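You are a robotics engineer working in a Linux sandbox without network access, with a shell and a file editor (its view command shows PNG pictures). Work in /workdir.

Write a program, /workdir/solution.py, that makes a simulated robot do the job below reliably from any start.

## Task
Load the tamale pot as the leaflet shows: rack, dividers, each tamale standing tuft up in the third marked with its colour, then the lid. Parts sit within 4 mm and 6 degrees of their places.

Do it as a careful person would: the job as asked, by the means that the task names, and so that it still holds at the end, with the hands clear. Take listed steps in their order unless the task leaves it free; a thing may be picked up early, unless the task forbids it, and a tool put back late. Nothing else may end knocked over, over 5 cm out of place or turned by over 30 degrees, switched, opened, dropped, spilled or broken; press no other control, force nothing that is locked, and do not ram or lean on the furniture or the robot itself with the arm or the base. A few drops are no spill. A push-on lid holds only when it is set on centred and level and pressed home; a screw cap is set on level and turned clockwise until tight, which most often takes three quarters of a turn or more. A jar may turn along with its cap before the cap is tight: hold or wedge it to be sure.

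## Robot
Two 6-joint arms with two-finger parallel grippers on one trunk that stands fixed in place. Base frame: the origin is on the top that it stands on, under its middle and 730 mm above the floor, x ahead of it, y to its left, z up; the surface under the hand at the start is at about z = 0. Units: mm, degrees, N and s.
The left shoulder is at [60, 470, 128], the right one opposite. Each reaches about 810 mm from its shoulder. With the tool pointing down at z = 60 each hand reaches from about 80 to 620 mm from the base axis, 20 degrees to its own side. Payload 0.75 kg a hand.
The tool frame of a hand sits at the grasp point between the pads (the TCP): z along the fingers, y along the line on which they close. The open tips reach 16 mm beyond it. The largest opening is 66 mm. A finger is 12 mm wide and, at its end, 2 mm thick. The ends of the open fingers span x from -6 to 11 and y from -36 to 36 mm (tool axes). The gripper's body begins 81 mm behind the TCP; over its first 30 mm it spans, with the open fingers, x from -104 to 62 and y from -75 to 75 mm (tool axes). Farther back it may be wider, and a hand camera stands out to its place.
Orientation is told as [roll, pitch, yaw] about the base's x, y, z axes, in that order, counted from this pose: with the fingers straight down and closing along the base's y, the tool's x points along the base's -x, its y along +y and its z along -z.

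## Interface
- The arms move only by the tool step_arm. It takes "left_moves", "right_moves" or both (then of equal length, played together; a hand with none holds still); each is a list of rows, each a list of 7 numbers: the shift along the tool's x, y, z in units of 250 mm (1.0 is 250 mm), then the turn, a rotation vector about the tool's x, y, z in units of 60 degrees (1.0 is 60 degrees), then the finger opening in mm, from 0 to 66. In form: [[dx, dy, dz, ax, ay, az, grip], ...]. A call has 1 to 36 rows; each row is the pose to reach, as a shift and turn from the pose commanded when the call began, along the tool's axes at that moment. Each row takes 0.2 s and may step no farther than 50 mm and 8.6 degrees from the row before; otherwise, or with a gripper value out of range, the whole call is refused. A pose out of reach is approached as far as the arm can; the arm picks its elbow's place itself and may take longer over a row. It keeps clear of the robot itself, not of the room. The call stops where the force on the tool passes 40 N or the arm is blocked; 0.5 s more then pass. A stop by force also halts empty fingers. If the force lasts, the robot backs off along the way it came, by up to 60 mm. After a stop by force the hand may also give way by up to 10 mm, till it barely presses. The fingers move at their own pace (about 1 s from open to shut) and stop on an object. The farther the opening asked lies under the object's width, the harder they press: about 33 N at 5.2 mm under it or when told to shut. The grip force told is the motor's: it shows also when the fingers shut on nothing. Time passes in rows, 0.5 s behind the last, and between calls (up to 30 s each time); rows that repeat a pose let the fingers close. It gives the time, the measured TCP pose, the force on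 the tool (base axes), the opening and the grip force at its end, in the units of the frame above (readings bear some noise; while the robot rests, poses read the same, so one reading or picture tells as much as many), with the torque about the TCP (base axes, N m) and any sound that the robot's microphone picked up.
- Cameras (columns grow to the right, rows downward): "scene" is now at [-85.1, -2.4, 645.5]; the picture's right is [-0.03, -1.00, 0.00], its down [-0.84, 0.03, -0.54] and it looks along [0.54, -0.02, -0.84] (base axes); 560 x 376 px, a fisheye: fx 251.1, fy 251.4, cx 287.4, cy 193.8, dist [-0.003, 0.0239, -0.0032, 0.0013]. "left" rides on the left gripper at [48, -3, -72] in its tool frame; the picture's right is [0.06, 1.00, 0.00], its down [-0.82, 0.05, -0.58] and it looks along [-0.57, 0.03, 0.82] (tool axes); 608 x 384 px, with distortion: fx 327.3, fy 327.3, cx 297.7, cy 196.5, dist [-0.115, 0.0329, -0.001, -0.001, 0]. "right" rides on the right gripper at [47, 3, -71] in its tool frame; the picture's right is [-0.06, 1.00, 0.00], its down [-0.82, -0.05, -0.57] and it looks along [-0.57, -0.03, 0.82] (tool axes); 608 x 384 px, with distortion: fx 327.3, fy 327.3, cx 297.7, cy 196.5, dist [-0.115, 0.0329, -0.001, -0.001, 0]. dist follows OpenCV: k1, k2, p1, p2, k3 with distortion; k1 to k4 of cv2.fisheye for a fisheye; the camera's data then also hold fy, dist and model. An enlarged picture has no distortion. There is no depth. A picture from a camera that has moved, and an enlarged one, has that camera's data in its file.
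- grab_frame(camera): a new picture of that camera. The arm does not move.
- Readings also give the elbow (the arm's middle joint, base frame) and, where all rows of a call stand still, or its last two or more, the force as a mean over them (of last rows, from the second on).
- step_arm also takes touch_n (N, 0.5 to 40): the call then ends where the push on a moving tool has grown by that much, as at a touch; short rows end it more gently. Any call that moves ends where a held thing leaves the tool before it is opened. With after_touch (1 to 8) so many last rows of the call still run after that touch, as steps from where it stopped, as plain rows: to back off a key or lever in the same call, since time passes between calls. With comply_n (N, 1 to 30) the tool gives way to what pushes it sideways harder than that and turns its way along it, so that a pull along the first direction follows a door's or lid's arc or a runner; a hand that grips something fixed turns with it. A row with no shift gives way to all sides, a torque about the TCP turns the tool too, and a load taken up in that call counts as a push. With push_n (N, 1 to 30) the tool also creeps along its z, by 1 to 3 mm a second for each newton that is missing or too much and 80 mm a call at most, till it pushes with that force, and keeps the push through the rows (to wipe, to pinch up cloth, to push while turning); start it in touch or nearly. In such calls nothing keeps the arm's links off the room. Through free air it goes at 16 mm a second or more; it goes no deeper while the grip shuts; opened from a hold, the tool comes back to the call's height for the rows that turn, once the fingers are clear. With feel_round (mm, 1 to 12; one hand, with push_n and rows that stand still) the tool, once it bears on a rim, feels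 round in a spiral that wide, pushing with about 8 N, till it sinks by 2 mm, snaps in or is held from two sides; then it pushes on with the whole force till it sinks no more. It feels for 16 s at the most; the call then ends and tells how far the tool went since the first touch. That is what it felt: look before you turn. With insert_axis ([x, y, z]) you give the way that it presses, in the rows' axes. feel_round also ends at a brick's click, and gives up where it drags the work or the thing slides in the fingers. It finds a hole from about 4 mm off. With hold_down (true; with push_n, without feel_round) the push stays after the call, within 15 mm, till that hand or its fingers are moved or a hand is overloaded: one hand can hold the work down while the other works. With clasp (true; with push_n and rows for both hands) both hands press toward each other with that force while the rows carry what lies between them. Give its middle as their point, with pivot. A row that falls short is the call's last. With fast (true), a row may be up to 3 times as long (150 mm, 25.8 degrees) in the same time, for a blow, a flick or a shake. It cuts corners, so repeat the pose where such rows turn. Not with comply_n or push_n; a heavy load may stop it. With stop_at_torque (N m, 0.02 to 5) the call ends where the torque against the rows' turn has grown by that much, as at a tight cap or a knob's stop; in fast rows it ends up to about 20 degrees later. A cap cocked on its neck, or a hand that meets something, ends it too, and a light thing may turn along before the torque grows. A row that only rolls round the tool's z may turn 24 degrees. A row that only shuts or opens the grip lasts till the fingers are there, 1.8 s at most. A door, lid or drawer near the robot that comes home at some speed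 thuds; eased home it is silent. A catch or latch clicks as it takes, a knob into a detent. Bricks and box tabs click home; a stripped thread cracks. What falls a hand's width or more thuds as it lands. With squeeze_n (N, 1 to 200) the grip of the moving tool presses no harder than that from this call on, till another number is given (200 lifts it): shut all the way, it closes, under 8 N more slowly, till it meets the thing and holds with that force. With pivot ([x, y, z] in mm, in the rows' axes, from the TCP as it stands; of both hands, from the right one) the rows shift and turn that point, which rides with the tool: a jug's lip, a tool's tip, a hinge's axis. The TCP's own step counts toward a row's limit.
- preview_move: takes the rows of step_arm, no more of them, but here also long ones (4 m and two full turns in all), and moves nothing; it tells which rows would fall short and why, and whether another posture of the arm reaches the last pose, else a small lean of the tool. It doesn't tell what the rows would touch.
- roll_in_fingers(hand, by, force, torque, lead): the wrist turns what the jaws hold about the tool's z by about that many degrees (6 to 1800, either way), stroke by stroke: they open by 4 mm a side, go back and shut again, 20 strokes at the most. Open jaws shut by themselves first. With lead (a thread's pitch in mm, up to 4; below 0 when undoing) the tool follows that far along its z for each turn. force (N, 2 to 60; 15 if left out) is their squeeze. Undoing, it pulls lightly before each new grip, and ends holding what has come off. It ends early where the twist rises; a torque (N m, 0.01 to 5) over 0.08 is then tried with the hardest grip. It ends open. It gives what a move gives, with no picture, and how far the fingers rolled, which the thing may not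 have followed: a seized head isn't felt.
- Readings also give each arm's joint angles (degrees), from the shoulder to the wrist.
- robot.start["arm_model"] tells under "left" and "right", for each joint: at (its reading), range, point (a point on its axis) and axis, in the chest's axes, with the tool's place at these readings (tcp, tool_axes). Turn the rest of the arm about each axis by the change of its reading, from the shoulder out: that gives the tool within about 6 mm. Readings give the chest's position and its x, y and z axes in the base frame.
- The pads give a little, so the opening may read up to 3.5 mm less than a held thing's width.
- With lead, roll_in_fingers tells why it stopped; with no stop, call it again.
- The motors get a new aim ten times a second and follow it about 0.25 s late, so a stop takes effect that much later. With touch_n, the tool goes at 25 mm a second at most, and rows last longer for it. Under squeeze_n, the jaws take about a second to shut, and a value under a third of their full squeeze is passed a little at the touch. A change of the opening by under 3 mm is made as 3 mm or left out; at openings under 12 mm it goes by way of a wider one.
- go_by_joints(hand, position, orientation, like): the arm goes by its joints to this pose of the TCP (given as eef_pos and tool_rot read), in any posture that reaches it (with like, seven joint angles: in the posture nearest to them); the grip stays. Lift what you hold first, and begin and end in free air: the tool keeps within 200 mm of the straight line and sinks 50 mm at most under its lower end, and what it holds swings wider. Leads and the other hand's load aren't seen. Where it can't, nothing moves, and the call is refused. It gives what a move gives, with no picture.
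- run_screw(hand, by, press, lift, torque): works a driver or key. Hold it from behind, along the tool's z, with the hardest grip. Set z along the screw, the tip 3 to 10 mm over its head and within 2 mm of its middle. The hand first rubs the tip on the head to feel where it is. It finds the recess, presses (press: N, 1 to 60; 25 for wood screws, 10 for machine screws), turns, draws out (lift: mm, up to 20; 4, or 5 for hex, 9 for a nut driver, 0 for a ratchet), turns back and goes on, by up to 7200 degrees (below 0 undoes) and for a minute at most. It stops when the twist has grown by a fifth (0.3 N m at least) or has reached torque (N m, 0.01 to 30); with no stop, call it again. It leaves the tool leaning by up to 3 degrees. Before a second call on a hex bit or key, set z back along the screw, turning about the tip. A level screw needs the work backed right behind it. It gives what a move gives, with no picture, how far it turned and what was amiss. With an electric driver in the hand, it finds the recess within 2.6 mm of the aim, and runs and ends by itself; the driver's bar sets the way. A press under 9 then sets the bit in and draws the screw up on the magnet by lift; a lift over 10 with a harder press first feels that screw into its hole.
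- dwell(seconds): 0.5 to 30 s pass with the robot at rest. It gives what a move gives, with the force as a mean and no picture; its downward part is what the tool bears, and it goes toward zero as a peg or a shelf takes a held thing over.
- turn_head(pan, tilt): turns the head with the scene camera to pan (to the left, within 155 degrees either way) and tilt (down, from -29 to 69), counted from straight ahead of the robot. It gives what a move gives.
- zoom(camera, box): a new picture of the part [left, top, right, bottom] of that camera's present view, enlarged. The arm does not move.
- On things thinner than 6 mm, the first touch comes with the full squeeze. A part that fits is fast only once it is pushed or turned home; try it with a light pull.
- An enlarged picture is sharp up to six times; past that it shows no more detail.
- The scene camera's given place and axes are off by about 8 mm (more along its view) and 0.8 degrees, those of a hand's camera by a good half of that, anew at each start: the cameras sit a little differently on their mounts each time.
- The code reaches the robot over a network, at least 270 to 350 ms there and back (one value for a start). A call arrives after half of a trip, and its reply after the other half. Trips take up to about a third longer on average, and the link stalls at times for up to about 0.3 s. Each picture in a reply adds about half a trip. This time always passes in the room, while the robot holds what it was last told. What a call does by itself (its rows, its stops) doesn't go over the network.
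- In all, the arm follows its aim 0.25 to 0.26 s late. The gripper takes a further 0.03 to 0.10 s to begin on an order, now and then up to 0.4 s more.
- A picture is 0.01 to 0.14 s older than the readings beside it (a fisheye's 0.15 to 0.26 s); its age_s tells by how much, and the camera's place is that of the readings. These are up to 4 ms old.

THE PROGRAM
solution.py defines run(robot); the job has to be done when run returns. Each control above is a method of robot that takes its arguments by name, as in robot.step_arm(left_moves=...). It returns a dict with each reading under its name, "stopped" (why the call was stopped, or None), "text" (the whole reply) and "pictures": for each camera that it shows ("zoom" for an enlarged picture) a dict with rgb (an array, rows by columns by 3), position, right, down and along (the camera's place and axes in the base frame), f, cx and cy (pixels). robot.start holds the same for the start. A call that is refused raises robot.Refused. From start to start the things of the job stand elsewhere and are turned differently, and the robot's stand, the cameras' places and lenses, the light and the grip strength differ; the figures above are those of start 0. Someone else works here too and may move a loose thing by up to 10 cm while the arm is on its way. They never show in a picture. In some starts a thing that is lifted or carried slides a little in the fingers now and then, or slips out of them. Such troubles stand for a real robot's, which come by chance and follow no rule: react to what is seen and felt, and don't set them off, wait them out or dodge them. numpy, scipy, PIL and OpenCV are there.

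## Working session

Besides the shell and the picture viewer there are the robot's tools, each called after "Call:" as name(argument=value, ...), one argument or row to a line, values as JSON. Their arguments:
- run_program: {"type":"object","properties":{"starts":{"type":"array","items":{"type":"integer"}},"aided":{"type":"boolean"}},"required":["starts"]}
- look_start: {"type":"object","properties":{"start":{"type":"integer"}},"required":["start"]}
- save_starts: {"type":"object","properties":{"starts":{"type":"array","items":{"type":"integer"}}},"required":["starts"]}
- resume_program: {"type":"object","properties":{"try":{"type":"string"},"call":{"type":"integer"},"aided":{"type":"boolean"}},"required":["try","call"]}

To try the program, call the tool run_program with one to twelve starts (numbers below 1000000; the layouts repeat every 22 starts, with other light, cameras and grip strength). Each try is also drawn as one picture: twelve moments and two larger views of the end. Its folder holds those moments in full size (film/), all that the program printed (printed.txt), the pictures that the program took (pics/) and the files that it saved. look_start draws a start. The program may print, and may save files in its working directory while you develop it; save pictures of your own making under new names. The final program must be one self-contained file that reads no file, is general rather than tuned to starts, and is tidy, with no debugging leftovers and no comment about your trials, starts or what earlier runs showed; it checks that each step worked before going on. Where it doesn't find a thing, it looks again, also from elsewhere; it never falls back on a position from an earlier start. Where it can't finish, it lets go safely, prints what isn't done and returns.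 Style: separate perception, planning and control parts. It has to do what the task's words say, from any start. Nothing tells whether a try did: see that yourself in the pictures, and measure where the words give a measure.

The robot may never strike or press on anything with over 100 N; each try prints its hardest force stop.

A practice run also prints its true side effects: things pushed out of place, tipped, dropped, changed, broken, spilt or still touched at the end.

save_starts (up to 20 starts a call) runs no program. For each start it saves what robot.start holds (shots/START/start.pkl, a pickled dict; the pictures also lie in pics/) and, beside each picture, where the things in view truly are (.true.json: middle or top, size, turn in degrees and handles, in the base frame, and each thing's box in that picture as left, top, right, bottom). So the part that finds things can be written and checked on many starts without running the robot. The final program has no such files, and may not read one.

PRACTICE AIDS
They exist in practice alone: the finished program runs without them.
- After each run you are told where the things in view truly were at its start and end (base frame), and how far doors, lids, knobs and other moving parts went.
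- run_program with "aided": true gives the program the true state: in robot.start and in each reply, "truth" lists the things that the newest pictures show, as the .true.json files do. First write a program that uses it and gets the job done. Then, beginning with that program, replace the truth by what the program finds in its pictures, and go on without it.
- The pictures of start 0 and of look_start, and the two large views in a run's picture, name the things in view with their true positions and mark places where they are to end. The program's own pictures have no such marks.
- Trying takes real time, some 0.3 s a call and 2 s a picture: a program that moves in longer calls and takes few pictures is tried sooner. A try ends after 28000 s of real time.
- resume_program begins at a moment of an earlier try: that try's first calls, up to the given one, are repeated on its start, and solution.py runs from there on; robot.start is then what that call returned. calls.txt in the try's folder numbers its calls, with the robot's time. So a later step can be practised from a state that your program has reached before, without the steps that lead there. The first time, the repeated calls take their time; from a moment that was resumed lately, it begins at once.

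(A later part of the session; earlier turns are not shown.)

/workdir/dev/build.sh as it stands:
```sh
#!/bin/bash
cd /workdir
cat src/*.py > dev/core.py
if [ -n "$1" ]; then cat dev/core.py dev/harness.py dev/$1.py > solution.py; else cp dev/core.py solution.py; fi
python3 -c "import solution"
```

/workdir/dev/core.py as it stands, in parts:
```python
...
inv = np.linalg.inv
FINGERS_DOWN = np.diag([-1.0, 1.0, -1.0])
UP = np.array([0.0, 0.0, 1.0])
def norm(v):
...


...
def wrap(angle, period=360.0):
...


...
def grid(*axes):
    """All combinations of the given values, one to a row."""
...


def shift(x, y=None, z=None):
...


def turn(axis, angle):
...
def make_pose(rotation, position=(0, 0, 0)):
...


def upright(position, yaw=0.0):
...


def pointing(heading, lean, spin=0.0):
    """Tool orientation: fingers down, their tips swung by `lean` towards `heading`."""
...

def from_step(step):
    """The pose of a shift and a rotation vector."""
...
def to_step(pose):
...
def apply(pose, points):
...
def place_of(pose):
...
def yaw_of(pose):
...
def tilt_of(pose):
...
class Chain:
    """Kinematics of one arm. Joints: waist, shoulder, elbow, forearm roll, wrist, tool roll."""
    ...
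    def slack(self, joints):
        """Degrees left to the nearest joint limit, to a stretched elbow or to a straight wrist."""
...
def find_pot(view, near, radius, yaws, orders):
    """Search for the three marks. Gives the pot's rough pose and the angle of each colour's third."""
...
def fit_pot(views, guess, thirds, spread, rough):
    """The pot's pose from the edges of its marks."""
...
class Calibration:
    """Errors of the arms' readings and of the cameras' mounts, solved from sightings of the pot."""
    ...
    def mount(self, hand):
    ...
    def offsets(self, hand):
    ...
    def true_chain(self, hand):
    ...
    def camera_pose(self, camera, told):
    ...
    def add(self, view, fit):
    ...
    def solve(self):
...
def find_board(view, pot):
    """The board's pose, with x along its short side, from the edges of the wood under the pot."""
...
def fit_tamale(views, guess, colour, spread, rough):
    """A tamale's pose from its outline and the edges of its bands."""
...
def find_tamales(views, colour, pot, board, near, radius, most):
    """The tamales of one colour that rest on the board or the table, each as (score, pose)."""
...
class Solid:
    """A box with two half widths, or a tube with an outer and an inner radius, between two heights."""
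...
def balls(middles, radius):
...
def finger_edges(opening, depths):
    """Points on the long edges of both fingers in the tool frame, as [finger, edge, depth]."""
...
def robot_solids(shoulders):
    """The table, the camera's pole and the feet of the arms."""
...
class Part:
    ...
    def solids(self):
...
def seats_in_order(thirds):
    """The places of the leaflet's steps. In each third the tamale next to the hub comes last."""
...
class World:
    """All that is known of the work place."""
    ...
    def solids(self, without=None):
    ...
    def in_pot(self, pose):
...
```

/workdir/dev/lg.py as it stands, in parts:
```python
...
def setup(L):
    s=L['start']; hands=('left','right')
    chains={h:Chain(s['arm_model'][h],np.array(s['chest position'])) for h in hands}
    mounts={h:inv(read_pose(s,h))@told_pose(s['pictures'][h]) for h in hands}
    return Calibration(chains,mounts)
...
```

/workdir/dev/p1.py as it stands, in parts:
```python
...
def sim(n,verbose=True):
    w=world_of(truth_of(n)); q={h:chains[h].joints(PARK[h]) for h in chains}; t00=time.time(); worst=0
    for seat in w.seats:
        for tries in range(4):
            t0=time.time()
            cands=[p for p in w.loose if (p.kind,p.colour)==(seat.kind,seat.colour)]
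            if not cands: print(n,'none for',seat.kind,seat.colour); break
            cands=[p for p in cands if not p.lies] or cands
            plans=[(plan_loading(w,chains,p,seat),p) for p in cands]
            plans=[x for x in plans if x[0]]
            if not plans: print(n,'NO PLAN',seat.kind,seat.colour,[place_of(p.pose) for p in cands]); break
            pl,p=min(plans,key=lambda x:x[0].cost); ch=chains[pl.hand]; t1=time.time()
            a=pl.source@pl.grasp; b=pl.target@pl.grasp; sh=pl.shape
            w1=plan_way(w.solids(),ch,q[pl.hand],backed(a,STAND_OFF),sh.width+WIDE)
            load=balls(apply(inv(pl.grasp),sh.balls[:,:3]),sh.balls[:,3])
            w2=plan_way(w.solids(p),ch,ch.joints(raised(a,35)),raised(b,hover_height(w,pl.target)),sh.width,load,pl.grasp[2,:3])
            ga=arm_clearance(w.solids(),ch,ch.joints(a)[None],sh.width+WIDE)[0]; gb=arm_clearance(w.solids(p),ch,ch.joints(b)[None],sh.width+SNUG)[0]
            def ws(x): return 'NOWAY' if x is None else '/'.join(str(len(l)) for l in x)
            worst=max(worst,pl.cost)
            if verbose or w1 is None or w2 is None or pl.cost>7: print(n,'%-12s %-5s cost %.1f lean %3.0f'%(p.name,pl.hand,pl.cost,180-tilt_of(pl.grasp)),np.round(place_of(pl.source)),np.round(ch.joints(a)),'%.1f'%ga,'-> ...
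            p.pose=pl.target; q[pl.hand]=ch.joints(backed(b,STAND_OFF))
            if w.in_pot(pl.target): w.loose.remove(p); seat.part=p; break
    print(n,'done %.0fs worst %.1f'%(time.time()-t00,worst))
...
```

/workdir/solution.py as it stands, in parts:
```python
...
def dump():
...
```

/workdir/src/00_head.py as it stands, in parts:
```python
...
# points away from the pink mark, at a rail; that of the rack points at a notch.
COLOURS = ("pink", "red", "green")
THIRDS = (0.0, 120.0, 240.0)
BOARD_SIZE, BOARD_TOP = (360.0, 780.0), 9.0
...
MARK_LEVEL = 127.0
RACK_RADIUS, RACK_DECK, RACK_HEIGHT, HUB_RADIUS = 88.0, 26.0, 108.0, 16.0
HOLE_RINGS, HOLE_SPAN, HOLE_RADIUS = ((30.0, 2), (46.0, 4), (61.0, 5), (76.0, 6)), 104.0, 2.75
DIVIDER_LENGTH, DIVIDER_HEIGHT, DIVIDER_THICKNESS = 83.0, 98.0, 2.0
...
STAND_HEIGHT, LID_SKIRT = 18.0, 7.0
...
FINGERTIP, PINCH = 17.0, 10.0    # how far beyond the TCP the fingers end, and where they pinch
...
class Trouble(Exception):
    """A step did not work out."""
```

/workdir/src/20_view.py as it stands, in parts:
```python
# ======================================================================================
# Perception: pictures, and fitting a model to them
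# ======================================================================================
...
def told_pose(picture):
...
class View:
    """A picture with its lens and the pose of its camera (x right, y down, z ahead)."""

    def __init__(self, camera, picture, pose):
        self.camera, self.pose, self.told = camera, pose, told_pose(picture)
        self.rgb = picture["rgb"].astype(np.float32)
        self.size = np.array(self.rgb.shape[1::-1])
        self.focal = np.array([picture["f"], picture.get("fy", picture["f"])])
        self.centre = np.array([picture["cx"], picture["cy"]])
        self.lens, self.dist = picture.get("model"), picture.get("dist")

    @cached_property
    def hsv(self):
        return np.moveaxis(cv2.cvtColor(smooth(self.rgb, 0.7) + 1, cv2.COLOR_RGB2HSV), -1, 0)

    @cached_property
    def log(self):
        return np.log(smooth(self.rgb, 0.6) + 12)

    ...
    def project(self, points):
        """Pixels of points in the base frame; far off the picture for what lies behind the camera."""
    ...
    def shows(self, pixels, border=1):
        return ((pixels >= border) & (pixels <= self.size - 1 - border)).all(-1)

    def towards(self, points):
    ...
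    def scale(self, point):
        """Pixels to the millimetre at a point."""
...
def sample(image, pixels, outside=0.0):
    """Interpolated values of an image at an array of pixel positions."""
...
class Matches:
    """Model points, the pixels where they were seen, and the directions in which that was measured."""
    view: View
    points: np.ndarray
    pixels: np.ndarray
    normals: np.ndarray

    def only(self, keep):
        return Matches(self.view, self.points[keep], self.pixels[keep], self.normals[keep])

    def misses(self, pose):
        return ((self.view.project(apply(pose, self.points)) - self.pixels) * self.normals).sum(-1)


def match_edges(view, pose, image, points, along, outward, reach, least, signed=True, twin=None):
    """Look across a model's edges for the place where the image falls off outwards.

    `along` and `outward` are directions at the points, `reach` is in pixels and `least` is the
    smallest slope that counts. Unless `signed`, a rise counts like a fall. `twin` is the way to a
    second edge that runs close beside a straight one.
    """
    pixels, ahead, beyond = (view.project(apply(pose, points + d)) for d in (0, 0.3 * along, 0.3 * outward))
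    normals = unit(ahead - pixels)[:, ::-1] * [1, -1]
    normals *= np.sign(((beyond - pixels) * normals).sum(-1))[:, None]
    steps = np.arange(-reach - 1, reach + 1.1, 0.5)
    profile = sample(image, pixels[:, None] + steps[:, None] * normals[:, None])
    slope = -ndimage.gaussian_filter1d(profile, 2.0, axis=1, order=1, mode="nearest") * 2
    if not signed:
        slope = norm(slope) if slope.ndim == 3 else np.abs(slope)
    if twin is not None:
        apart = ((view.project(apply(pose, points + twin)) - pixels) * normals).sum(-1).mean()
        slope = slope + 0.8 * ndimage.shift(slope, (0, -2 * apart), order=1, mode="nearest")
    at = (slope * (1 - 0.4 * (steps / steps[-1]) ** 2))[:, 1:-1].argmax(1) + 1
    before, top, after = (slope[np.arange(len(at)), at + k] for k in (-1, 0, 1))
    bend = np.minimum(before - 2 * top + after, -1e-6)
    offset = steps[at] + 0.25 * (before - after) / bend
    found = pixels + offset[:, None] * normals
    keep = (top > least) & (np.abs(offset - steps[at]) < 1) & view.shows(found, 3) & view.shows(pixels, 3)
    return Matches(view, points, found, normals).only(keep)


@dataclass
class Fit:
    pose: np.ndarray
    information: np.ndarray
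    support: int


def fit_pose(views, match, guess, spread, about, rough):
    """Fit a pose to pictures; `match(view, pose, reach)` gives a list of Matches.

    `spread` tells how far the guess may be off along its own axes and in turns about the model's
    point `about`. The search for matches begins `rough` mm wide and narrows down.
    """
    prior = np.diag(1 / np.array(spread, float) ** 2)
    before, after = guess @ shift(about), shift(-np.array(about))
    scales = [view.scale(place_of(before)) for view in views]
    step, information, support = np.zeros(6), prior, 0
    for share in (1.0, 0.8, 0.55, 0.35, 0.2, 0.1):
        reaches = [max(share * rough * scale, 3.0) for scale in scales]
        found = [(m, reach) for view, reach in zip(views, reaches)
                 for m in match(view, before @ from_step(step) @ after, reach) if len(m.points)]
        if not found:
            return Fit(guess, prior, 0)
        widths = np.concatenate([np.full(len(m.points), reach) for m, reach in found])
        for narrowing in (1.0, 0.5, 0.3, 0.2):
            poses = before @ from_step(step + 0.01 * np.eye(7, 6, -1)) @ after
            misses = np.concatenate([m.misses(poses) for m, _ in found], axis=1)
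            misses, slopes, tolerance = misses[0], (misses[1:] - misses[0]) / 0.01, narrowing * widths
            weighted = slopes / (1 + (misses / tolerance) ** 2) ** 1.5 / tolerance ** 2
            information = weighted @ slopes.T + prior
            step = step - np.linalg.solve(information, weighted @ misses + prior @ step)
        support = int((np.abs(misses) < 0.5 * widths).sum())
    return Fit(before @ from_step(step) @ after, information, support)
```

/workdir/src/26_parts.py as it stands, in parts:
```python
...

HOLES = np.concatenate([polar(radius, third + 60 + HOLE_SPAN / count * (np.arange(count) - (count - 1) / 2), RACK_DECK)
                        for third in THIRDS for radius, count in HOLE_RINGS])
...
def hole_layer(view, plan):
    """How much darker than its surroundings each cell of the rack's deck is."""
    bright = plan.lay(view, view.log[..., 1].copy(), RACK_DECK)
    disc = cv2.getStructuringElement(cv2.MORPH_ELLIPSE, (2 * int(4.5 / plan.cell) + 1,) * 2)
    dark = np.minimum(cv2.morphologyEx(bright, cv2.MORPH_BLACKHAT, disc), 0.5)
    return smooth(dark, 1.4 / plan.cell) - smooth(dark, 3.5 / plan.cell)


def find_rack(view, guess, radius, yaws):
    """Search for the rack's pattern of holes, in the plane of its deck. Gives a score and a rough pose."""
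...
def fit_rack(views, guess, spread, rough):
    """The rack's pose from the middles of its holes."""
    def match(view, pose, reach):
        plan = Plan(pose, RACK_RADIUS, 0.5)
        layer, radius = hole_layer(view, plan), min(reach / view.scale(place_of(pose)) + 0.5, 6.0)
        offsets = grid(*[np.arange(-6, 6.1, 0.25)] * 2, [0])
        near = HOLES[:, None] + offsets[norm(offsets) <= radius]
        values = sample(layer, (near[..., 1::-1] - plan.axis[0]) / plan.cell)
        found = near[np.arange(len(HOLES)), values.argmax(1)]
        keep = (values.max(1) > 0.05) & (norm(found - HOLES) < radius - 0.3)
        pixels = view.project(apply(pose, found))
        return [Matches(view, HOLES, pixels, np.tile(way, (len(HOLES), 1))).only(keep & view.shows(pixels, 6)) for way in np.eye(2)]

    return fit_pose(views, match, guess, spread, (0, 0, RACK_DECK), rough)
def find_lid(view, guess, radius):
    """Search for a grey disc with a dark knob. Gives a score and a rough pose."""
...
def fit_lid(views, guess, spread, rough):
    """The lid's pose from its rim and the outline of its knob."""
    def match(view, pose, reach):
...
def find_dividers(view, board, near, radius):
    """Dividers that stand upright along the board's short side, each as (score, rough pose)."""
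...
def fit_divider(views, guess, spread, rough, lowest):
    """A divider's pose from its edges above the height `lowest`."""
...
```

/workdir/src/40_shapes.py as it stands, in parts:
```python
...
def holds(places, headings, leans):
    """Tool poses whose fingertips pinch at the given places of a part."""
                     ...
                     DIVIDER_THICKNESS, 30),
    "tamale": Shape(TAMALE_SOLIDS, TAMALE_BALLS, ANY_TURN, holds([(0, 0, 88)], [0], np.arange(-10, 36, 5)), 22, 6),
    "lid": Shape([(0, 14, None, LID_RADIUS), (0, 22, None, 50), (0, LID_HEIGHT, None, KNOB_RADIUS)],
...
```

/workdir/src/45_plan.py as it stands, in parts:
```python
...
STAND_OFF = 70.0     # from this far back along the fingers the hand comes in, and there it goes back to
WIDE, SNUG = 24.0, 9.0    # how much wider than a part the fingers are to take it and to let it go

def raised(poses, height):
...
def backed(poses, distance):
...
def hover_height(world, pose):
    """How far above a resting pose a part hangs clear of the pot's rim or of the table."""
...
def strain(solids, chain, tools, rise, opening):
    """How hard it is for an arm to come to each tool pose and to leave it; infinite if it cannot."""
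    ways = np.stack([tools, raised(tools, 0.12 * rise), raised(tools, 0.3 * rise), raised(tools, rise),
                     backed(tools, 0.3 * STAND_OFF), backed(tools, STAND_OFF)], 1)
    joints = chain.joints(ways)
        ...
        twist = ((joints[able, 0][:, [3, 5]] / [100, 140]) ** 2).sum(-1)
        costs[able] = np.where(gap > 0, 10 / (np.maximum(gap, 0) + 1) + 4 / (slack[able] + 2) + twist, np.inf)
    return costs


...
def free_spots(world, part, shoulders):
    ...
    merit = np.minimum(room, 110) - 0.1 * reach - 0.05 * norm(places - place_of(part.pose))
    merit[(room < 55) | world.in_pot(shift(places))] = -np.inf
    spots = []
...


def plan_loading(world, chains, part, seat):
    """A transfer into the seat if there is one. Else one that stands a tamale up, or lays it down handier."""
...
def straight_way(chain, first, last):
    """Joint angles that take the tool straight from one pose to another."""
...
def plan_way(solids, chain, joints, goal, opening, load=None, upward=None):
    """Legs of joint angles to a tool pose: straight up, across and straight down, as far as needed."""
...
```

```bash
cd /workdir && python3 - <<'E'
p='/workdir/src/45_plan.py'; s=open(p).read()
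s=s.replace("np.where(gap > 0, 10 / (np.maximum(gap, 0) + 1) + 4 / (slack[able] + 2) + twist, np.inf)","np.where(gap > -1.5, 25 / (np.maximum(gap, -1.5) + 4) + 4 / (slack[able] + 2) + twist, np.inf)")
s=s.replace("WIDE, SNUG = 24.0, 9.0 ","WIDE, SNUG = 24.0, 8.0 ")
open(p,'w').write(s)
p='/workdir/src/40_shapes.py'; s=open(p).read()
s=s.replace("holds([(0, 0, 88)], [0], np.arange(-10, 36, 5))","holds([(0, 0, 90)], [0], np.arange(-10, 36, 5))")
open(p,'w').write(s)
E
dev/build.sh e5; cd dev; sed -i 's/pl.cost>7/pl.cost>11/' p1.py; export OMP_NUM_THREADS=1; python3 p1.py v 0; (python3 p1.py q 1 2 3 4 5 6 7 8 9 10 > /tmp/a.txt &  python3 p1.py q 11 12 13 14 15 16 17 18 19 20 21 > /tmp/b.txt; wait); cat /tmp/a.txt /tmp/b.txt | cut -c1-210
```

```text
0 rack         left  cost 3.3 lean  20 [200. 234.   7.] [ 68. -22. 138. -15.  49.  43.] 12.2 -> [332.  -2.  12.] [ 59.  26.  78.   5.  57. -13.] 15.3 41 63/7 0.1 0.1
0 divider      right cost 4.2 lean  40 [ 447. -170.    9.] [ 49.  16. 104. -46.  42.  79.] 12.0 -> [379.  -2.  38.] [ 67.  33.  69. -40.  66.  80.] 16.7 34 8/39/8 0.1 0.1
0 divider      right cost 4.3 lean  35 [ 447. -310.    9.] [ 30.   2. 121. -34.  31.  55.] 12.0 -> [308.  39.  38.] [ 54.  34.  65.  34.  69. -75.] 16.9 35 68 0.1 0.1
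0 divider      right cost 3.2 lean   5 [ 447. -240.    9.] [32. 18. 90. -3. 68. 33.] 12.0 -> [308. -43.  38.] [60. 25. 74.  0. 76. -0.] 16.6 56 29 0.0 0.1
0 pink tamale  right cost 5.9 lean  35 [  61. -251.    0.] [ 89. -47. 159.   1.  33.  -1.] 11.1 -> [280.  39.  38.] [ 58.  23.  83.  30.  50. -56.] 2.8 39 43/7 0.5 0.1
0 pink tamale  right cost 7.2 lean   5 [ 342. -242.    9.] [ 39.   2. 111.   0.  62.  -1.] 12.0 -> [280. -43.  38.] [64. 22. 77. -2. 76. 24.] 0.7 35 41/8 0.6 0.1
0 pink tamale  right cost 4.2 lean  15 [ 263. -248.    9.] [ 47. -15. 131.   1.  49.  -3.] 11.7 -> [293.  -2.  38.] [66. 24. 75. -7. 68. 28.] 7.5 27 45 0.2 0.1
0 red tamale   left  cost 5.9 lean  35 [ 122. -119.    0.] [ 82.  28.  83.   7.  35. -12.] 11.1 -> [394.  23.  38.] [ 61.  23.  82. -29.  51.  55.] 2.8 24 33/13 0.3 0.1
0 red tamale   right cost 8.2 lean  35 [477. -85.   9.] [ 41.  23.  89.   9.  34. -15.] 11.1 -> [323.  64.  38.] [65. 26. 78. -4. 41.  7.] 0.1 31 24/13/7 0.2 0.1
0 red tamale   right cost 5.7 lean  25 [ 474. -378.    9.] [ 13.   2. 115.  -2.  38.   5.] 11.4 -> [352.  32.  38.] [60. 29. 70.  0. 56. -0.] 3.1 34 41 0.1 0.1
0 green tamale right cost 7.2 lean   5 [ 309. -312.    9.] [ 33. -10. 125.  -0.  60.   3.] 12.0 -> [323. -68.  38.] [ 56.  22.  77.   2.  76. -24.] 0.7 22 46/7 0.2 0.1
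0 green tamale right cost 4.4 lean  45 [ 312. -416.   19.] [-28.  12. 134.  42.  67.  33.] 7.7 -> [ 410. -480.    0.] [ -25.   17.  117.   47.   69. -132.] 30.0 40 80 1.0 0.1
0 green tamale right cost 6.2 lean  35 [ 410. -480.    0.] [ -8. -13. 138.  26.  24. -38.] 11.1 -> [394. -27.  38.] [ 61.  23.  83. -29.  50.  55.] 2.8 42 35/8 0.1 0.1
0 green tamale right cost 9.6 lean  45 [ 126. -336.   20.] [133.  -3. 155. -35.  66. -22.] -0.6 -> [ 270. -240.    9.] [ 74.   9. 127. -48.  67. 133.] 30.0 55 18/71 0.4 0.1
0 green tamale right cost 4.2 lean  15 [ 270. -240.    9.] [ 47. -13. 129.   1.  49.  -3.] 11.7 -> [352. -36.  38.] [ 54.  24.  74.   7.  68. -28.] 7.5 13/54 44 0.2 0.1
0 lid          left  cost 4.4 lean  15 [485. 336.  10.] [ 17.  15. 106.   1.  44.  -4.] 3.6 -> [332.  -2. 144.] [60. 28. 60. -0. 78.  0.] 30.0 37 43 0.1 0.1
0 done 6s worst 9.6
1 done 8s worst 8.4
2 done 5s worst 8.4
3 done 5s worst 8.3
4 pink tamale  right cost 3.6 lean  45 [ 134. -193.   19.] [112.  14. 130. -45.  67. -36.] 7.7 -> [210. 200.   9.] [ 82.  48.  59. -28.  34.  40.] 30.0 50/8 NOWAY 0.7 0.6
4 done 6s worst 8.4
5 done 5s worst 8.3
6 red tamale   right cost 3.6 lean  45 [ 123. -274.   19.] [123.   4. 145. -41.  65. -28.] 7.7 -> [210. 200.   9.] [ 82.  48.  59. -28.  34.  40.] 30.0 65 NOWAY 0.7 0.6
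6 done 6s worst 8.4
7 done 5s worst 9.2
8 done 5s worst 8.4
9 done 5s worst 8.3
10 done 5s worst 8.4
11 none for tamale red
11 done 5s worst 9.0
12 done 6s worst 8.4
13 done 6s worst 8.5
14 done 6s worst 8.2
15 done 8s worst 8.3
16 green tamale right cost 3.7 lean  45 [ 128. -112.   19.] [110.  20. 119. -50.  65. -45.] 7.7 -> [210. 200.   9.] [ 82.  48.  59. -28.  34.  40.] 30.0 82/8 NOWAY 0.6 0.7
16 done 5s worst 8.3
17 none for tamale red
17 done 5s worst 8.3
18 done 5s worst 8.4
19 done 5s worst 8.2
20 done 5s worst 8.4
21 red tamale   right cost 3.4 lean  45 [ 123. -251.   20.] [120.   7. 141. -42.  66. -30.] 8.7 -> [210. 200.   9.] [ 82.  48.  59. -28.  34.  40.] 30.0 53 NOWAY 1.2 0.6
21 done 7s worst 8.5
```

```bash
cd /workdir && python3 - <<'E'
p='/workdir/src/20_view.py'; s=open(p).read()
s=s.replace('''        self.lens, self.dist = picture.get("model"), picture.get("dist")
''','''        self.lens, self.dist = picture.get("model"), picture.get("dist")
        self.hidden = np.zeros(self.rgb.shape[:2], np.uint8)

    def hide(self, points):
        """Leave out what lies behind the outline of some points."""
        outline = cv2.convexHull(self.project(points).round().astype(np.int32))
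        cv2.fillConvexPoly(self.hidden, outline, 1)
        cv2.polylines(self.hidden, [outline], True, 1, 9)
''')
s=s.replace('''        return ((pixels >= border) & (pixels <= self.size - 1 - border)).all(-1)
''','''        return ((pixels >= border) & (pixels <= self.size - 1 - border)).all(-1) & (sample(self.hidden, pixels) == 0)
''')
s=s.replace('''    normals: np.ndarray

    def only(self, keep):
        return Matches(self.view, self.points[keep], self.pixels[keep], self.normals[keep])
''','''    normals: np.ndarray
    sought: int

    def only(self, keep):
        return Matches(self.view, self.points[keep], self.pixels[keep], self.normals[keep], self.sought)
''')
s=s.replace("return Matches(view, points, found, normals).only(keep)","return Matches(view, points, found, normals, view.shows(pixels, 3).sum()).only(keep)")
s=s.replace('''class Fit:
    pose: np.ndarray
    information: np.ndarray
    support: int
''','''class Fit:
    """A fitted pose, how many matches support it, and their share of all that were sought."""
    pose: np.ndarray
    information: np.ndarray
    support: int = 0
    share: float = 0.0
''')
s=s.replace('''    step, information, support = np.zeros(6), prior, 0
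    for share in (1.0, 0.8, 0.55, 0.35, 0.2, 0.1):
        reaches = [max(share * rough * scale, 3.0) for scale in scales]
        found = [(m, reach) for view, reach in zip(views, reaches)
                 for m in match(view, before @ from_step(step) @ after, reach) if len(m.points)]
        if not found:
            return Fit(guess, prior, 0)
''','''    step = np.zeros(6)
    for width in rough * np.array([1.0, 0.8, 0.55, 0.35, 0.2, 0.1]):
        reaches = [max(width * scale, 3.0) for scale in scales]
        found = [(m, reach) for view, reach in zip(views, reaches) for m in match(view, before @ from_step(step) @ after, reach)]
        sought, found = sum(m.sought for m, _ in found), [(m, reach) for m, reach in found if len(m.points)]
        if not found:
            return Fit(guess, prior)
''')
s=s.replace('''        support = int((np.abs(misses) < 0.5 * widths).sum())
    return Fit(before @ from_step(step) @ after, information, support)
''','''    support = int((np.abs(misses) < 0.5 * widths).sum())
    return Fit(before @ from_step(step) @ after, information, support, support / sought)
''')
open(p,'w').write(s)
p='/workdir/src/26_parts.py'; s=open(p).read()
s=s.replace('''        return [Matches(view, HOLES, pixels, np.tile(way, (len(HOLES), 1))).only(keep & view.shows(pixels, 6)) for way in np.eye(2)]
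''','''        seen = view.shows(pixels, 6)
        return [Matches(view, HOLES, pixels, np.tile(way, (len(HOLES), 1)), seen.sum()).only(keep & seen) for way in np.eye(2)]
''')
s=s.replace("(count - 1) / 2), RACK_DECK)","(count - 1) / 2), HOLE_LEVEL)").replace("view.log[..., 1].copy(), RACK_DECK)","view.log[..., 1].copy(), HOLE_LEVEL)")
s+='''def fit_part(views, part, guess, spread, rough, lowest=0.0):
    if part.kind == "tamale":
        return fit_tamale(views, guess, part.colour, spread, rough)
    if part.kind == "divider":
        return fit_divider(views, guess, spread, rough, lowest)
    return (fit_rack if part.kind == "rack" else fit_lid)(views, guess, spread, rough)


'''
open(p,'w').write(s)
p='/workdir/src/00_head.py'; s=open(p).read()
s=s.replace("HOLE_RINGS, HOLE_SPAN, HOLE_RADIUS = ((30.0, 2), (46.0, 4), (61.0, 5), (76.0, 6)), 104.0, 2.75","HOLE_RINGS, HOLE_SPAN, HOLE_LEVEL = ((30.0, 2), (46.0, 4), (61.0, 5), (76.0, 6)), 104.0, 24.8")
s=s.replace('COLOURS = (','HANDS = {"left": 1, "right": -1}\nCOLOURS = (')
open(p,'w').write(s)
p='/workdir/src/45_plan.py'; s=open(p).read()
s=s.replace("merit[(room < 55) | world.in_pot(shift(places))] = -np.inf","merit[(room < 55) | world.in_pot(shift(places)) | (np.abs(places[:, 1] - place_of(part.pose)[1]) > 260)] = -np.inf")
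open(p,'w').write(s)
E
cat > src/60_ctrl.py <<'E'
# ======================================================================================
# Control
# ======================================================================================

def read_pose(readings, hand):
    angles = Rotation.from_euler("xyz", readings[f"{hand}_tool_rot"], degrees=True)
    return make_pose(angles.as_matrix() @ FINGERS_DOWN, readings[f"{hand}_eef_pos"])


class Arm:
    """Moves one arm along true joint angles, making up for reading errors, sag and friction."""

    # How far a joint's aim has to lead it, when it turns the negative and the positive way.
    LEADS = np.array([[-0.18, -1.0, -0.8, -0.17, -0.3, -0.22], [0.18, -0.25, -0.15, 0.17, 0.25, 0.22]])
    ROW_TURN = 7.5

    def __init__(self, robot, name, calibration):
        self.robot, self.name, self.calibration = robot, name, calibration
        self.read_chain = calibration.chains[name]
        self.leads, self.lead = self.LEADS.copy(), self.LEADS.mean(0)
        self.note(robot.start)
        self.aim, self.anchored = self.read_chain.pose(self.read + self.lead), False
        self.opening = self.width
        self.part, self.grasp = None, None

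    def note(self, readings):
        self.read = self.read_chain.joints(read_pose(readings, self.name))
        self.width = readings[f"{self.name}_grip_width"]

    @property
    def chain(self):
        return self.calibration.true_chain(self.name)

    @property
    def joints(self):
        return self.read + self.calibration.offsets(self.name)

    @property
    def pose(self):
        return self.chain.pose(self.joints)

    @property
    def held_pose(self):
        return self.pose @ inv(self.grasp)

    def anchor(self):
        """Aim at the place where the arm is, so that the aim is known. The tool has to be free."""
        aim = self.read_chain.pose(self.read + self.lead)
        angles = Rotation.from_matrix(aim[:3, :3] @ FINGERS_DOWN).as_euler("xyz", degrees=True)
        try:
            self.note(self.robot.go_by_joints(hand=self.name, position=place_of(aim).tolist(), orientation=angles.tolist(),
                                              like=np.insert(self.read, 2, 0.0).tolist()))
        except self.robot.Refused:
            return
        self.aim, self.anchored = aim, True

    def send(self, aims, **options):
        for first in range(0, len(aims), 36):
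            part = aims[first:first + 36]
            rows = [[*step, self.opening] for step in (to_step(inv(self.aim) @ part) / np.repeat([250, 60], 3)).tolist()]
            readings = self.robot.step_arm(**{f"{self.name}_moves": rows}, **options)
            self.note(readings)
            self.aim = part[-1]
            if readings["stopped"]:
                self.aim, self.anchored = self.read_chain.pose(self.read + self.lead), False
                raise Trouble(f"the {self.name} arm was stopped: {readings['stopped']}")

    def follow(self, path, speed, learn=True):
        """Pass through a dense list of joint angles, at up to `speed` mm a second, easing in and out."""
        aims, reached, before = [self.read_chain.joints(self.aim)], self.read, self.read
        ways, moved = np.zeros(6, int), np.zeros(6, bool)
        for joints in np.asarray(path) - self.calibration.offsets(self.name):
            moves = np.abs(joints - reached) > 0.04
            ways, reached, moved = np.where(moves, joints > reached, ways), np.where(moves, joints, reached), moved | moves
            aims.append(np.where(moves, joints + self.leads[ways, np.arange(6)], aims[-1]))
        aims = np.array(aims)
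        poses = self.read_chain.pose(aims)
        steps = to_step(inv(poses[:-1]) @ poses[1:])
        cost = np.max([norm(steps[:, :3]) / (0.2 * speed), norm(steps[:, 3:]) / self.ROW_TURN,
                       np.abs(np.diff(aims, axis=0)).max(1) / 9], axis=0)
        gone = np.concatenate([[0], np.cumsum(cost + 1e-6)])
        count = int(np.ceil(gone[-1] + 1.5)) if gone[-1] > 1 else 1
        pace = np.minimum(np.minimum(np.arange(1, count + 1), np.arange(count, 0, -1)) / 2.2, 1)
        marks = gone[-1] * np.cumsum(pace) / pace.sum()
        self.send(self.read_chain.pose(np.column_stack([np.interp(marks, gone, column) for column in aims.T])))
        if learn:
            self.lead = aims[-1] - self.read
            surprise = self.lead - self.leads[ways, np.arange(6)]
            usual = moved & (np.abs(surprise) < 0.9)
            self.leads[:, usual] += 0.35 * surprise[usual]
            self.leads[ways[usual], usual] += 0.35 * surprise[usual]

    def straight(self, goal, speed, learn=True):
        self.follow(straight_way(self.chain, self.pose, goal)[1:], speed, learn)

    def miss(self, goal):
        """How far the tool is from a pose, a degree counting as 1.5 mm."""
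        return norm(to_step(inv(goal) @ self.pose) * np.repeat([1, 1.5], 3))

    def settle(self, goal, within):
        for _ in range(4):
            if self.miss(goal) < within:
                break
            self.straight(goal, 80)

    def grip(self, opening, **options):
        self.opening = float(np.clip(opening, 0, 66))
        self.send(np.array([self.aim] * 2), **options)


class Eyes:
    """Takes pictures and gives them their calibrated poses."""

    def __init__(self, robot, calibration):
        self.robot, self.calibration = robot, calibration
        self.scene = None

    def placed(self, view):
        view.pose = self.calibration.camera_pose(view.camera, view.told)
        return view

    def grab(self, camera):
        return self.placed(View(camera, self.robot.grab_frame(camera=camera)["pictures"][camera]))

    def overview(self, pan, tilt):
        self.robot.turn_head(pan=pan, tilt=tilt)
        self.scene = self.grab("scene")
        return self.scene

    def from_hand(self, arm):
        view = self.grab(arm.name)
        for finger in finger_edges(arm.width, np.linspace(FINGERTIP, -55, 13)):
            view.hide(apply(arm.pose, finger.reshape(-1, 3)))
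        return view

    def zoom(self, point, span):
        """An enlarged scene picture, about `span` mm wide at a point."""
        scene, point = self.placed(self.scene), np.asarray(point, float)
        half = min(span / 2 * scene.scale(point), scene.size.min() / 2 - 1)
        middle = np.clip(scene.project(point), half, scene.size - half)
        box = np.round([*(middle - half), *(middle + half)]).astype(int).tolist()
        return self.placed(View("scene", self.robot.zoom(camera="scene", box=box)["pictures"]["zoom"]))


E
sed -i 's/    def __init__(self, camera, picture, pose):/    def __init__(self, camera, picture):/; s/        self.camera, self.pose, self.told = camera, pose, told_pose(picture)/        self.camera, self.pose, self.told = camera, told_pose(picture), told_pose(picture)/' src/20_view.py
sed -i 's/    return View(v\[.camera.\],v\[.pic.\],cal.camera_pose(v\[.camera.\],told_pose(v\[.pic.\])))/    w=View(v["camera"],v["pic"]); w.pose=cal.camera_pose(v["camera"],w.told); return w/' dev/lg.py
cat > src/80_job.py <<'E'
# ======================================================================================
# The job
# ======================================================================================

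FAST, SLOW = 220.0, 70.0
# Looks at the pot from a hand: heading, lean and spin of the tool, and the camera's distance.
POT_LOOKS = ((60, 15, 0, 230), (60, 12, 65, 190), (60, 12, -65, 190), (85, 35, -20, 240), (35, 35, 20, 240),
             (60, 25, 0, 150), (60, 28, 100, 230), (60, 28, -100, 230))
# How far a part may be from where it is thought to be, along and about its own axes.
AT_REST = {"rack": [4, 4, 3, 2, 2, 2], "divider": [1.5, 3, 2, 1.5, 0.3, 1], "lid": [4, 4, 2.5, 1, 1, 0.1],
           "tamale": [4, 4, 2.5, 0.5, 0.5, 0.1], "lying": [2.5, 4, 4, 4, 1.5, 0.1]}
IN_HAND = {"rack": [3, 3, 3, 4, 4, 2], "divider": [4, 1.5, 4, 1.5, 4, 1], "lid": [3, 3, 3, 4, 4, 0.1],
           "tamale": [3, 3, 3, 4, 4, 0.1]}


class Job:
    def __init__(self, robot):
        start = robot.start
        chains = {hand: Chain(start["arm_model"][hand], np.array(start["chest position"])) for hand in HANDS}
        mounts = {hand: inv(read_pose(start, hand)) @ told_pose(start["pictures"][hand]) for hand in HANDS}
        self.calibration = Calibration(chains, mounts)
        self.arms = {hand: Arm(robot, hand, self.calibration) for hand in HANDS}
        self.eyes = Eyes(robot, self.calibration)
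        self.world = World(robot_solids([chain.shoulder for chain in chains.values()]))

    # ---- getting about

    def travel(self, arm, goal):
        if not arm.anchored:
            arm.anchor()
        load = upward = None
        if arm.part:
            shape = arm.part.shape
            load, upward = balls(apply(inv(arm.grasp), shape.balls[:, :3]), shape.balls[:, 3]), arm.grasp[2, :3]
        legs = plan_way(self.world.solids(), arm.chain, arm.joints, goal, arm.width, load, upward)
        if legs is None:
            raise Trouble(f"the {arm.name} arm finds no free way")
        for leg in legs:
            arm.follow(leg[1:], FAST)

    def park(self, *arms):
        for arm in arms:
            side = HANDS[arm.name]
            goal = shift(300, side * 560, 340) @ pointing(side * 20, 10)
            if arm.miss(goal) > 60:
                self.travel(arm, goal)

    # ---- finding things

    def locate_pot(self):
        world = self.world
        wide = self.eyes.overview(0, 64)
        orders = [dict(zip(COLOURS, (180, 60 * side, -60 * side))) for side in (1, -1)]
        pot, world.thirds = find_pot(wide, (330, 0), 200, np.arange(0, 360, 10), orders)
        if pot is None:
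            raise Trouble("the pot is not to be seen")
        view = self.eyes.zoom(apply(pot, MARK_LEVEL * UP), 270)
        fit = fit_pot([view], find_pot(view, place_of(pot), 30, yaw_of(pot) + np.arange(-12, 13, 3), [world.thirds])[0],
                      world.thirds, [20, 20, 20, 5, 5, 5], 8)
        self.calibration.first_pot = upright([*place_of(fit.pose)[:2], BOARD_TOP], yaw_of(fit.pose))
        self.calibration.add(view, fit)
        self.calibration.solve()
        world.pot = self.calibration.pot
        world.board = find_board(self.eyes.placed(wide), world.pot)

    def calibrate(self, arm):
        """Look at the pot's marks from several postures. Gives the views."""
        world, calibration, side, views, seen = self.world, self.calibration, HANDS[arm.name], [], 0
        for heading, lean, spin, distance in POT_LOOKS:
            tool = pointing(-side * heading, lean, -side * spin)
            sight = apply(tool @ calibration.mount(arm.name), np.array([0, -0.3, 1]) * distance)
            goal = shift(apply(world.pot, MARK_LEVEL * UP) - sight) @ tool
            goal[2, 3] = max(goal[2, 3], 225)
            if arm.chain.slack(arm.chain.joints(goal)) < 0:
                continue
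            self.travel(arm, goal)
            views.append(self.eyes.from_hand(arm))
            guess = calibration.pot if seen else \
                find_pot(views[-1], place_of(world.pot), 60, yaw_of(world.pot) + np.arange(-12, 13, 3), [world.thirds])[0]
            fit = None if guess is None else fit_pot(views[-1:], guess, world.thirds, [20, 20, 20, 5, 5, 5], 5 if seen else 8)
            if fit and fit.support > 30:
                seen += 1
                calibration.add(views[-1], fit)
                calibration.solve()
        self.park(arm)
        world.pot = calibration.pot
        return views

    def survey(self, hand_views):
        world = self.world
        world.board = find_board(self.eyes.placed(self.eyes.scene), world.pot)
        middles = grid([90, 290, 490], [-390, -130, 130, 390], [40])
        tiles = [self.eyes.zoom(middle, 380) for middle in middles]
        wanted = [(seat.kind, seat.colour) for seat in world.seats if not seat.part]
        world.loose = []
        if ("rack", None) in wanted:
            score, pose = max((find_rack(view, shift(*middle[:2], 6), 170, np.arange(0, 120, 4)) for view, middle in zip(tiles, middles)),
                              key=lambda entry: entry[0])
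            if score > 0.07:
                world.loose.append(Part("rack", fit_rack([self.eyes.zoom(apply(pose, 30 * UP), 250)], pose, [6, 6, 5, 5, 5, 3], 5).pose))
        if ("lid", None) in wanted:
            score, pose = max((find_lid(view, shift(*middle[:2], BOARD_TOP), 170) for view, middle in zip(tiles, middles)),
                              key=lambda entry: entry[0])
            if score > 0.75:
                world.loose.append(Part("lid", fit_lid([self.eyes.zoom(apply(pose, 20 * UP), 260)], pose, [8, 8, 3, 3, 3, 0.1], 6).pose))
        if ("divider", None) in wanted:
            found = sorted((entry for view, middle in zip(tiles, middles) for entry in find_dividers(view, world.board, middle, 190)),
                           key=lambda entry: -entry[0])
            poses = []
            for score, pose in found:
                if score > 0.72 and len(poses) < wanted.count(("divider", None)) and all(norm(place_of(pose - other)) > 40 for other in poses):
                    poses.append(pose)
            for pose in poses:
                pose = fit_divider([self.eyes.zoom(apply(pose, 55 * UP), 240)], pose, [4, 4, 0.3, 2, 0.3, 1], 4, STAND_HEIGHT).pose
                world.loose.append(Part("divider", pose))
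                world.fixed.append(Solid(pose, 0, STAND_HEIGHT, (37, 12)))
        views = tiles + [self.eyes.placed(view) for view in hand_views]
        for colour in COLOURS:
            count = wanted.count(("tamale", colour))
            found = find_tamales(tiles, colour, world.pot, world.board, (300, 0), 700, count)
            if len(found) < count:
                found = find_tamales(views, colour, world.pot, world.board, (300, 0), 700, count)
            world.loose += [Part("tamale", pose, colour) for _, pose in found]

    # ---- moving a part

    def take(self, part, plan):
        arm, shape, world = self.arms[plan.hand], plan.shape, self.world
        self.park(*(other for other in self.arms.values() if other is not arm))
        pose = plan.source
        arm.opening = min(shape.width + WIDE, 66)
        self.travel(arm, backed(pose @ plan.grasp, STAND_OFF))
        for distance in (0.4 * STAND_OFF, 0):
            fit = fit_part([self.eyes.from_hand(arm)], part, pose, AT_REST["lying" if part.lies else part.kind], 6, STAND_HEIGHT)
            if fit.share < 0.35:
                raise Trouble(f"the {part.name} is not where it was")
            pose = fit.pose
            arm.straight(backed(pose @ plan.grasp, distance), SLOW)
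        arm.settle(pose @ plan.grasp, 2.0)
        arm.grip(0, squeeze_n=shape.squeeze)
        world.loose.remove(part)
        arm.part, arm.grasp = part, plan.grasp
        arm.straight(raised(arm.pose, 35), SLOW)

    def measure_load(self, arm):
        part = arm.part
        views = [self.eyes.zoom(apply(arm.held_pose, 20 * UP), 270), self.eyes.from_hand(arm)]
        fit = fit_part(views, part, arm.held_pose, IN_HAND[part.kind], 7)
        arm.grasp = inv(fit.pose) @ arm.pose

    def put(self, arm, plan):
        part, world = arm.part, self.world
        hover = hover_height(world, plan.target)
        if part.kind == "divider" and abs(plan.target[0, 1]) < 0.5:
            middle = shift(place_of(world.pot))
            options = [raised(middle @ turn("z", angle) @ inv(middle) @ plan.target @ arm.grasp, hover + 5) for angle in (-60, 60)]
            self.travel(arm, min(options, key=lambda goal: np.abs(arm.chain.joints(goal)[3:]).sum()))
            self.measure_load(arm)
            self.travel(arm, raised(plan.target @ arm.grasp, hover + 5))
        else:
            self.travel(arm, raised(plan.target @ arm.grasp, hover + 5))
            self.measure_load(arm)
        heights = {"rack": [hover, 125, 95, 70], "divider": [hover, 88, 65], "tamale": [hover, 70, 30] if hover > 70 else [20], "lid": [12]}[part.kind]
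        for height in heights + [-1]:
            goal = raised(plan.target @ arm.grasp, height)
            arm.straight(goal, SLOW, learn=height > 0)
            if place_of(arm.pose - goal)[2] > 6:
                raise Trouble(f"the {part.name} is stuck {height} mm above its place")
            if height > 0:
                arm.settle(goal, 1.5)
            if part.kind == "rack" and height == 95:
                self.measure_load(arm)
                arm.settle(raised(plan.target @ arm.grasp, height), 1.0)
        arm.grip(arm.width + SNUG + 1)
        part.pose, arm.part = plan.target, None
        arm.straight(backed(arm.pose, 0.4 * STAND_OFF), SLOW)
        arm.opening = min(plan.shape.width + WIDE, 66)
        arm.straight(backed(arm.pose, 0.6 * STAND_OFF), FAST)
        fit = fit_part([self.eyes.from_hand(arm)], part, part.pose, [3, 3, 3, 3, 3, 1], 6, 70)

    def fill(self, seat):
        world = self.world
        parts = [part for part in world.loose if (part.kind, part.colour) == (seat.kind, seat.colour)]
        chains = {hand: arm.chain for hand, arm in self.arms.items()}
        plans = [(plan, part) for part in [part for part in parts if not part.lies] or parts
                 if (plan := plan_loading(world, chains, part, seat))]
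        if not plans:
            raise Trouble(f"no way to get a {seat.kind}")
        plan, part = min(plans, key=lambda entry: entry[0].cost + 100 * (not world.in_pot(entry[0].target)))
        self.take(part, plan)
        self.put(self.arms[plan.hand], plan)
        if world.in_pot(plan.target):
            seat.part = part
        else:
            world.loose.append(part)

    def recover(self):
        for arm in self.arms.values():
            if arm.part:
                arm.grip(arm.width + 12)
                arm.part = None
                arm.straight(backed(arm.pose, STAND_OFF), SLOW)
        self.park(*self.arms.values())
        self.survey([])

    def run(self):
        world = self.world
        self.park(*self.arms.values())
        self.locate_pot()
        views = [view for arm in self.arms.values() for view in self.calibrate(arm)]
        world.seats = seats_in_order(world.thirds)
        self.survey(views)
        setbacks = 0
        for seat in world.seats:
            while not seat.part:
                try:
                    self.fill(seat)
                except Trouble as trouble:
                    print(trouble)
                    setbacks += 1
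                    if setbacks > 4:
                        raise
                    self.recover()
        self.park(*self.arms.values())


def run(robot):
    try:
        Job(robot).run()
    except Trouble as trouble:
        print("Not done:", trouble)
E
cat > dev/harness.py <<'E'


# ---- development harness (not part of the final program) ----
import pickle, time, traceback, os, sys, builtins
LOG = dict(views=[], fits=[], moves=[])
np.set_printoptions(suppress=True, linewidth=220, precision=1)
_out = None
def dbg(*a):
    print(*a, file=_out, flush=True)
class Spy:
    def __init__(self, robot):
        self._r = robot; self.start = robot.start; self.Refused = robot.Refused; self.truth = []; self.n = 0; self.clock = 0; self.last = robot.start
    def __getattr__(self, name):
        f = getattr(self._r, name)
        def call(**kw):
            self.n += 1
            try: r = f(**kw)
            except self.Refused as e:
                dbg('   [call %d %s refused: %s]' % (self.n, name, str(e)[:200])); raise
            if 'clock' in r: self.clock = r['clock']; self.last = r
            if r.get('pictures'):
                self.truth = r.get('truth') or []
                for k, p in r['pictures'].items():
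                    q = dict(p); ok, q['rgb'] = cv2.imencode('.jpg', p['rgb'][..., ::-1], [cv2.IMWRITE_JPEG_QUALITY, 97, cv2.IMWRITE_JPEG_SAMPLING_FACTOR, cv2.IMWRITE_JPEG_SAMPLING_FACTOR_444])
                    LOG['views'].append(dict(n=self.n, camera=kw.get('camera'), kind=k, pic=q, truth=r.get('truth'), width={h: self.last[h + '_grip_width'] for h in ('left', 'right')}))
            if r.get('stopped'): dbg('   [call %d stopped: %s]' % (self.n, r['stopped']))
            for line in r['text'].split('\n'):
                if any(w in line for w in ('sound', 'heard', 'microphone', 'short')): dbg('   [call %d: %s]' % (self.n, line[:200]))
            return r
        return call
POT_TRUE = upright([332, -2, 9], 0)
MID = dict(rack=54, divider=49, tamale=50, lid=21.5)
def vs_truth(job, spy, part, pose):
    Q = POT_TRUE @ inv(job.calibration.pot) @ pose; c = apply(Q, [0, 0, MID[part.kind]])
    T = [t for t in spy.truth if t['name'].endswith(part.kind) and (part.colour or '') in t['name']]
    if not T: return 'at %s no truth' % c
    t = min(T, key=lambda t: norm(c - t['centre']))
    yaw = '' if part.kind in ('tamale', 'lid') else ' dyaw %.1f' % wrap(yaw_of(Q) - t['yaw'] - (90 if part.kind == 'rack' else 0), 120 if part.kind == 'rack' else 180)
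    return 'true %s err %s tilt %.1f/%s%s' % (np.array(t['centre']), c - t['centre'], tilt_of(Q), t['tilt'], yaw)
def wrap_method(cls, name, after=None, before=None):
    f = getattr(cls, name)
    def g(self, *a, **k):
        if before: before(self, *a, **k)
        r = f(self, *a, **k)
        if after: after(self, r, *a, **k)
        return r
    setattr(cls, name, g)
_run = run
def run(robot):
    global _out, fit_part
    _out = open('debug.txt', 'w'); spy = Spy(robot); LOG['start'] = {k: v for k, v in robot.start.items() if k != 'pictures'}
    J = []
    def at(): return '#%d %.0fs' % (spy.n, spy.clock)
    wrap_method(Job, '__init__', lambda self, r, *a: J.append(self))
    def placed(self, view, *a):
        if not hasattr(view, 'index'): view.index = len(LOG['views']) - 1
        LOG['views'][view.index]['pose'] = view.pose
    wrap_method(Eyes, 'placed', placed)
    def hand(self, view, arm): LOG['views'][view.index]['hidden'] = cv2.imencode('.png', view.hidden)[1]; LOG['views'][view.index]['tool'] = arm.pose
    wrap_method(Eyes, 'from_hand', hand)
    old = fit_part
    def fit_part(views, part, guess, spread, *a, **k):
        f = old(views, part, guess, spread, *a, **k); m = shift(0, 0, MID[part.kind])
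        LOG['fits'].append(dict(n=spy.n, views=[v.index for v in views], kind=part.kind, colour=part.colour, guess=guess, spread=spread, args=a, pose=f.pose, pot=J[0].calibration.pot, caller=sys._getframe(1).f_code.co_name))
        dbg(at(), '  fit%d' % (len(LOG['fits']) - 1), sys._getframe(1).f_code.co_name, part.name, '%d %.2f' % (f.support, f.share), 'd', to_step(inv(guess @ m) @ f.pose @ m), vs_truth(J[0], spy, part, f.pose))
        return f
    def surveyed(self, r, *a, **k):
        LOG['cal'] = self.calibration; LOG.setdefault('worlds', []).append((spy.n, copy.deepcopy(self.world)))
        dbg(at(), 'survey', '; '.join('%s %s%s' % (p.name, np.round(place_of(POT_TRUE @ inv(self.calibration.pot) @ p.pose)).astype(int), ' lies' if tilt_of(p.pose) > 20 else '') for p in self.world.loose))
    wrap_method(Job, 'survey', surveyed, lambda *a, **k: dbg(at(), 'survey begins'))
    wrap_method(Job, 'take', None, lambda self, part, plan: dbg(at(), 'TAKE', part.name, plan.hand, 'cost %.1f lean %.0f' % (plan.cost, 180 - tilt_of(plan.grasp)), np.round(place_of(plan.source)), '->', np.round(place_of(plan.target))))
    wrap_method(Arm, 'grip', lambda self, r, *a, **k: dbg(at(), '  grip', '%.0f' % a[0], k, 'width', self.width, 'force', spy.last[self.name + '_grasp_force']))
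    wrap_method(Arm, 'straight', lambda self, r, goal, *a, **k: dbg(at(), '    straight z %.0f' % goal[2, 3], 'miss', place_of(self.pose - goal), to_step(self.pose @ inv(goal))[3:], 'w', self.width, 'F', np.array(spy.last[self.name + '_wrist_force'])))
    wrap_method(Job, 'travel', lambda self, r, arm, goal, *a, **k: dbg(at(), '    travel', arm.name, np.round(place_of(goal)), 'miss', place_of(arm.pose - goal), 'w', arm.width))
    real = builtins.print
    def echo(*a, **k):
        if 'file' not in k: real(at(), '!!', *a, file=_out, flush=True)
        real(*a, **k)
    globals()['print'] = echo
    try:
        (work if 'work' in globals() else _run)(spy)
    except Exception:
        dbg(traceback.format_exc()); real(traceback.format_exc()[-600:])
    finally:
        dbg(at(), 'end')
        for key in ('cal', 'worlds'):
            if key in LOG: LOG[key] = pickle.dumps(plain(LOG[key]))
        with open('log.pkl', 'wb') as f: pickle.dump(LOG, f)
def plain(x):
    if isinstance(x, (list, tuple)): return type(x)(plain(y) for y in x)
    if isinstance(x, dict): return {k: plain(v) for k, v in x.items()}
    if hasattr(x, '__dict__'): return dict(_cls=type(x).__name__, **{k: plain(v) for k, v in x.__dict__.items()})
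    return x
E
echo "" > dev/none.py; dev/build.sh none; df -h /workdir | tail -1; du -sh runs
```

```text
/dev/vda        252G  2.1G   80G   3% /
578M	runs
```

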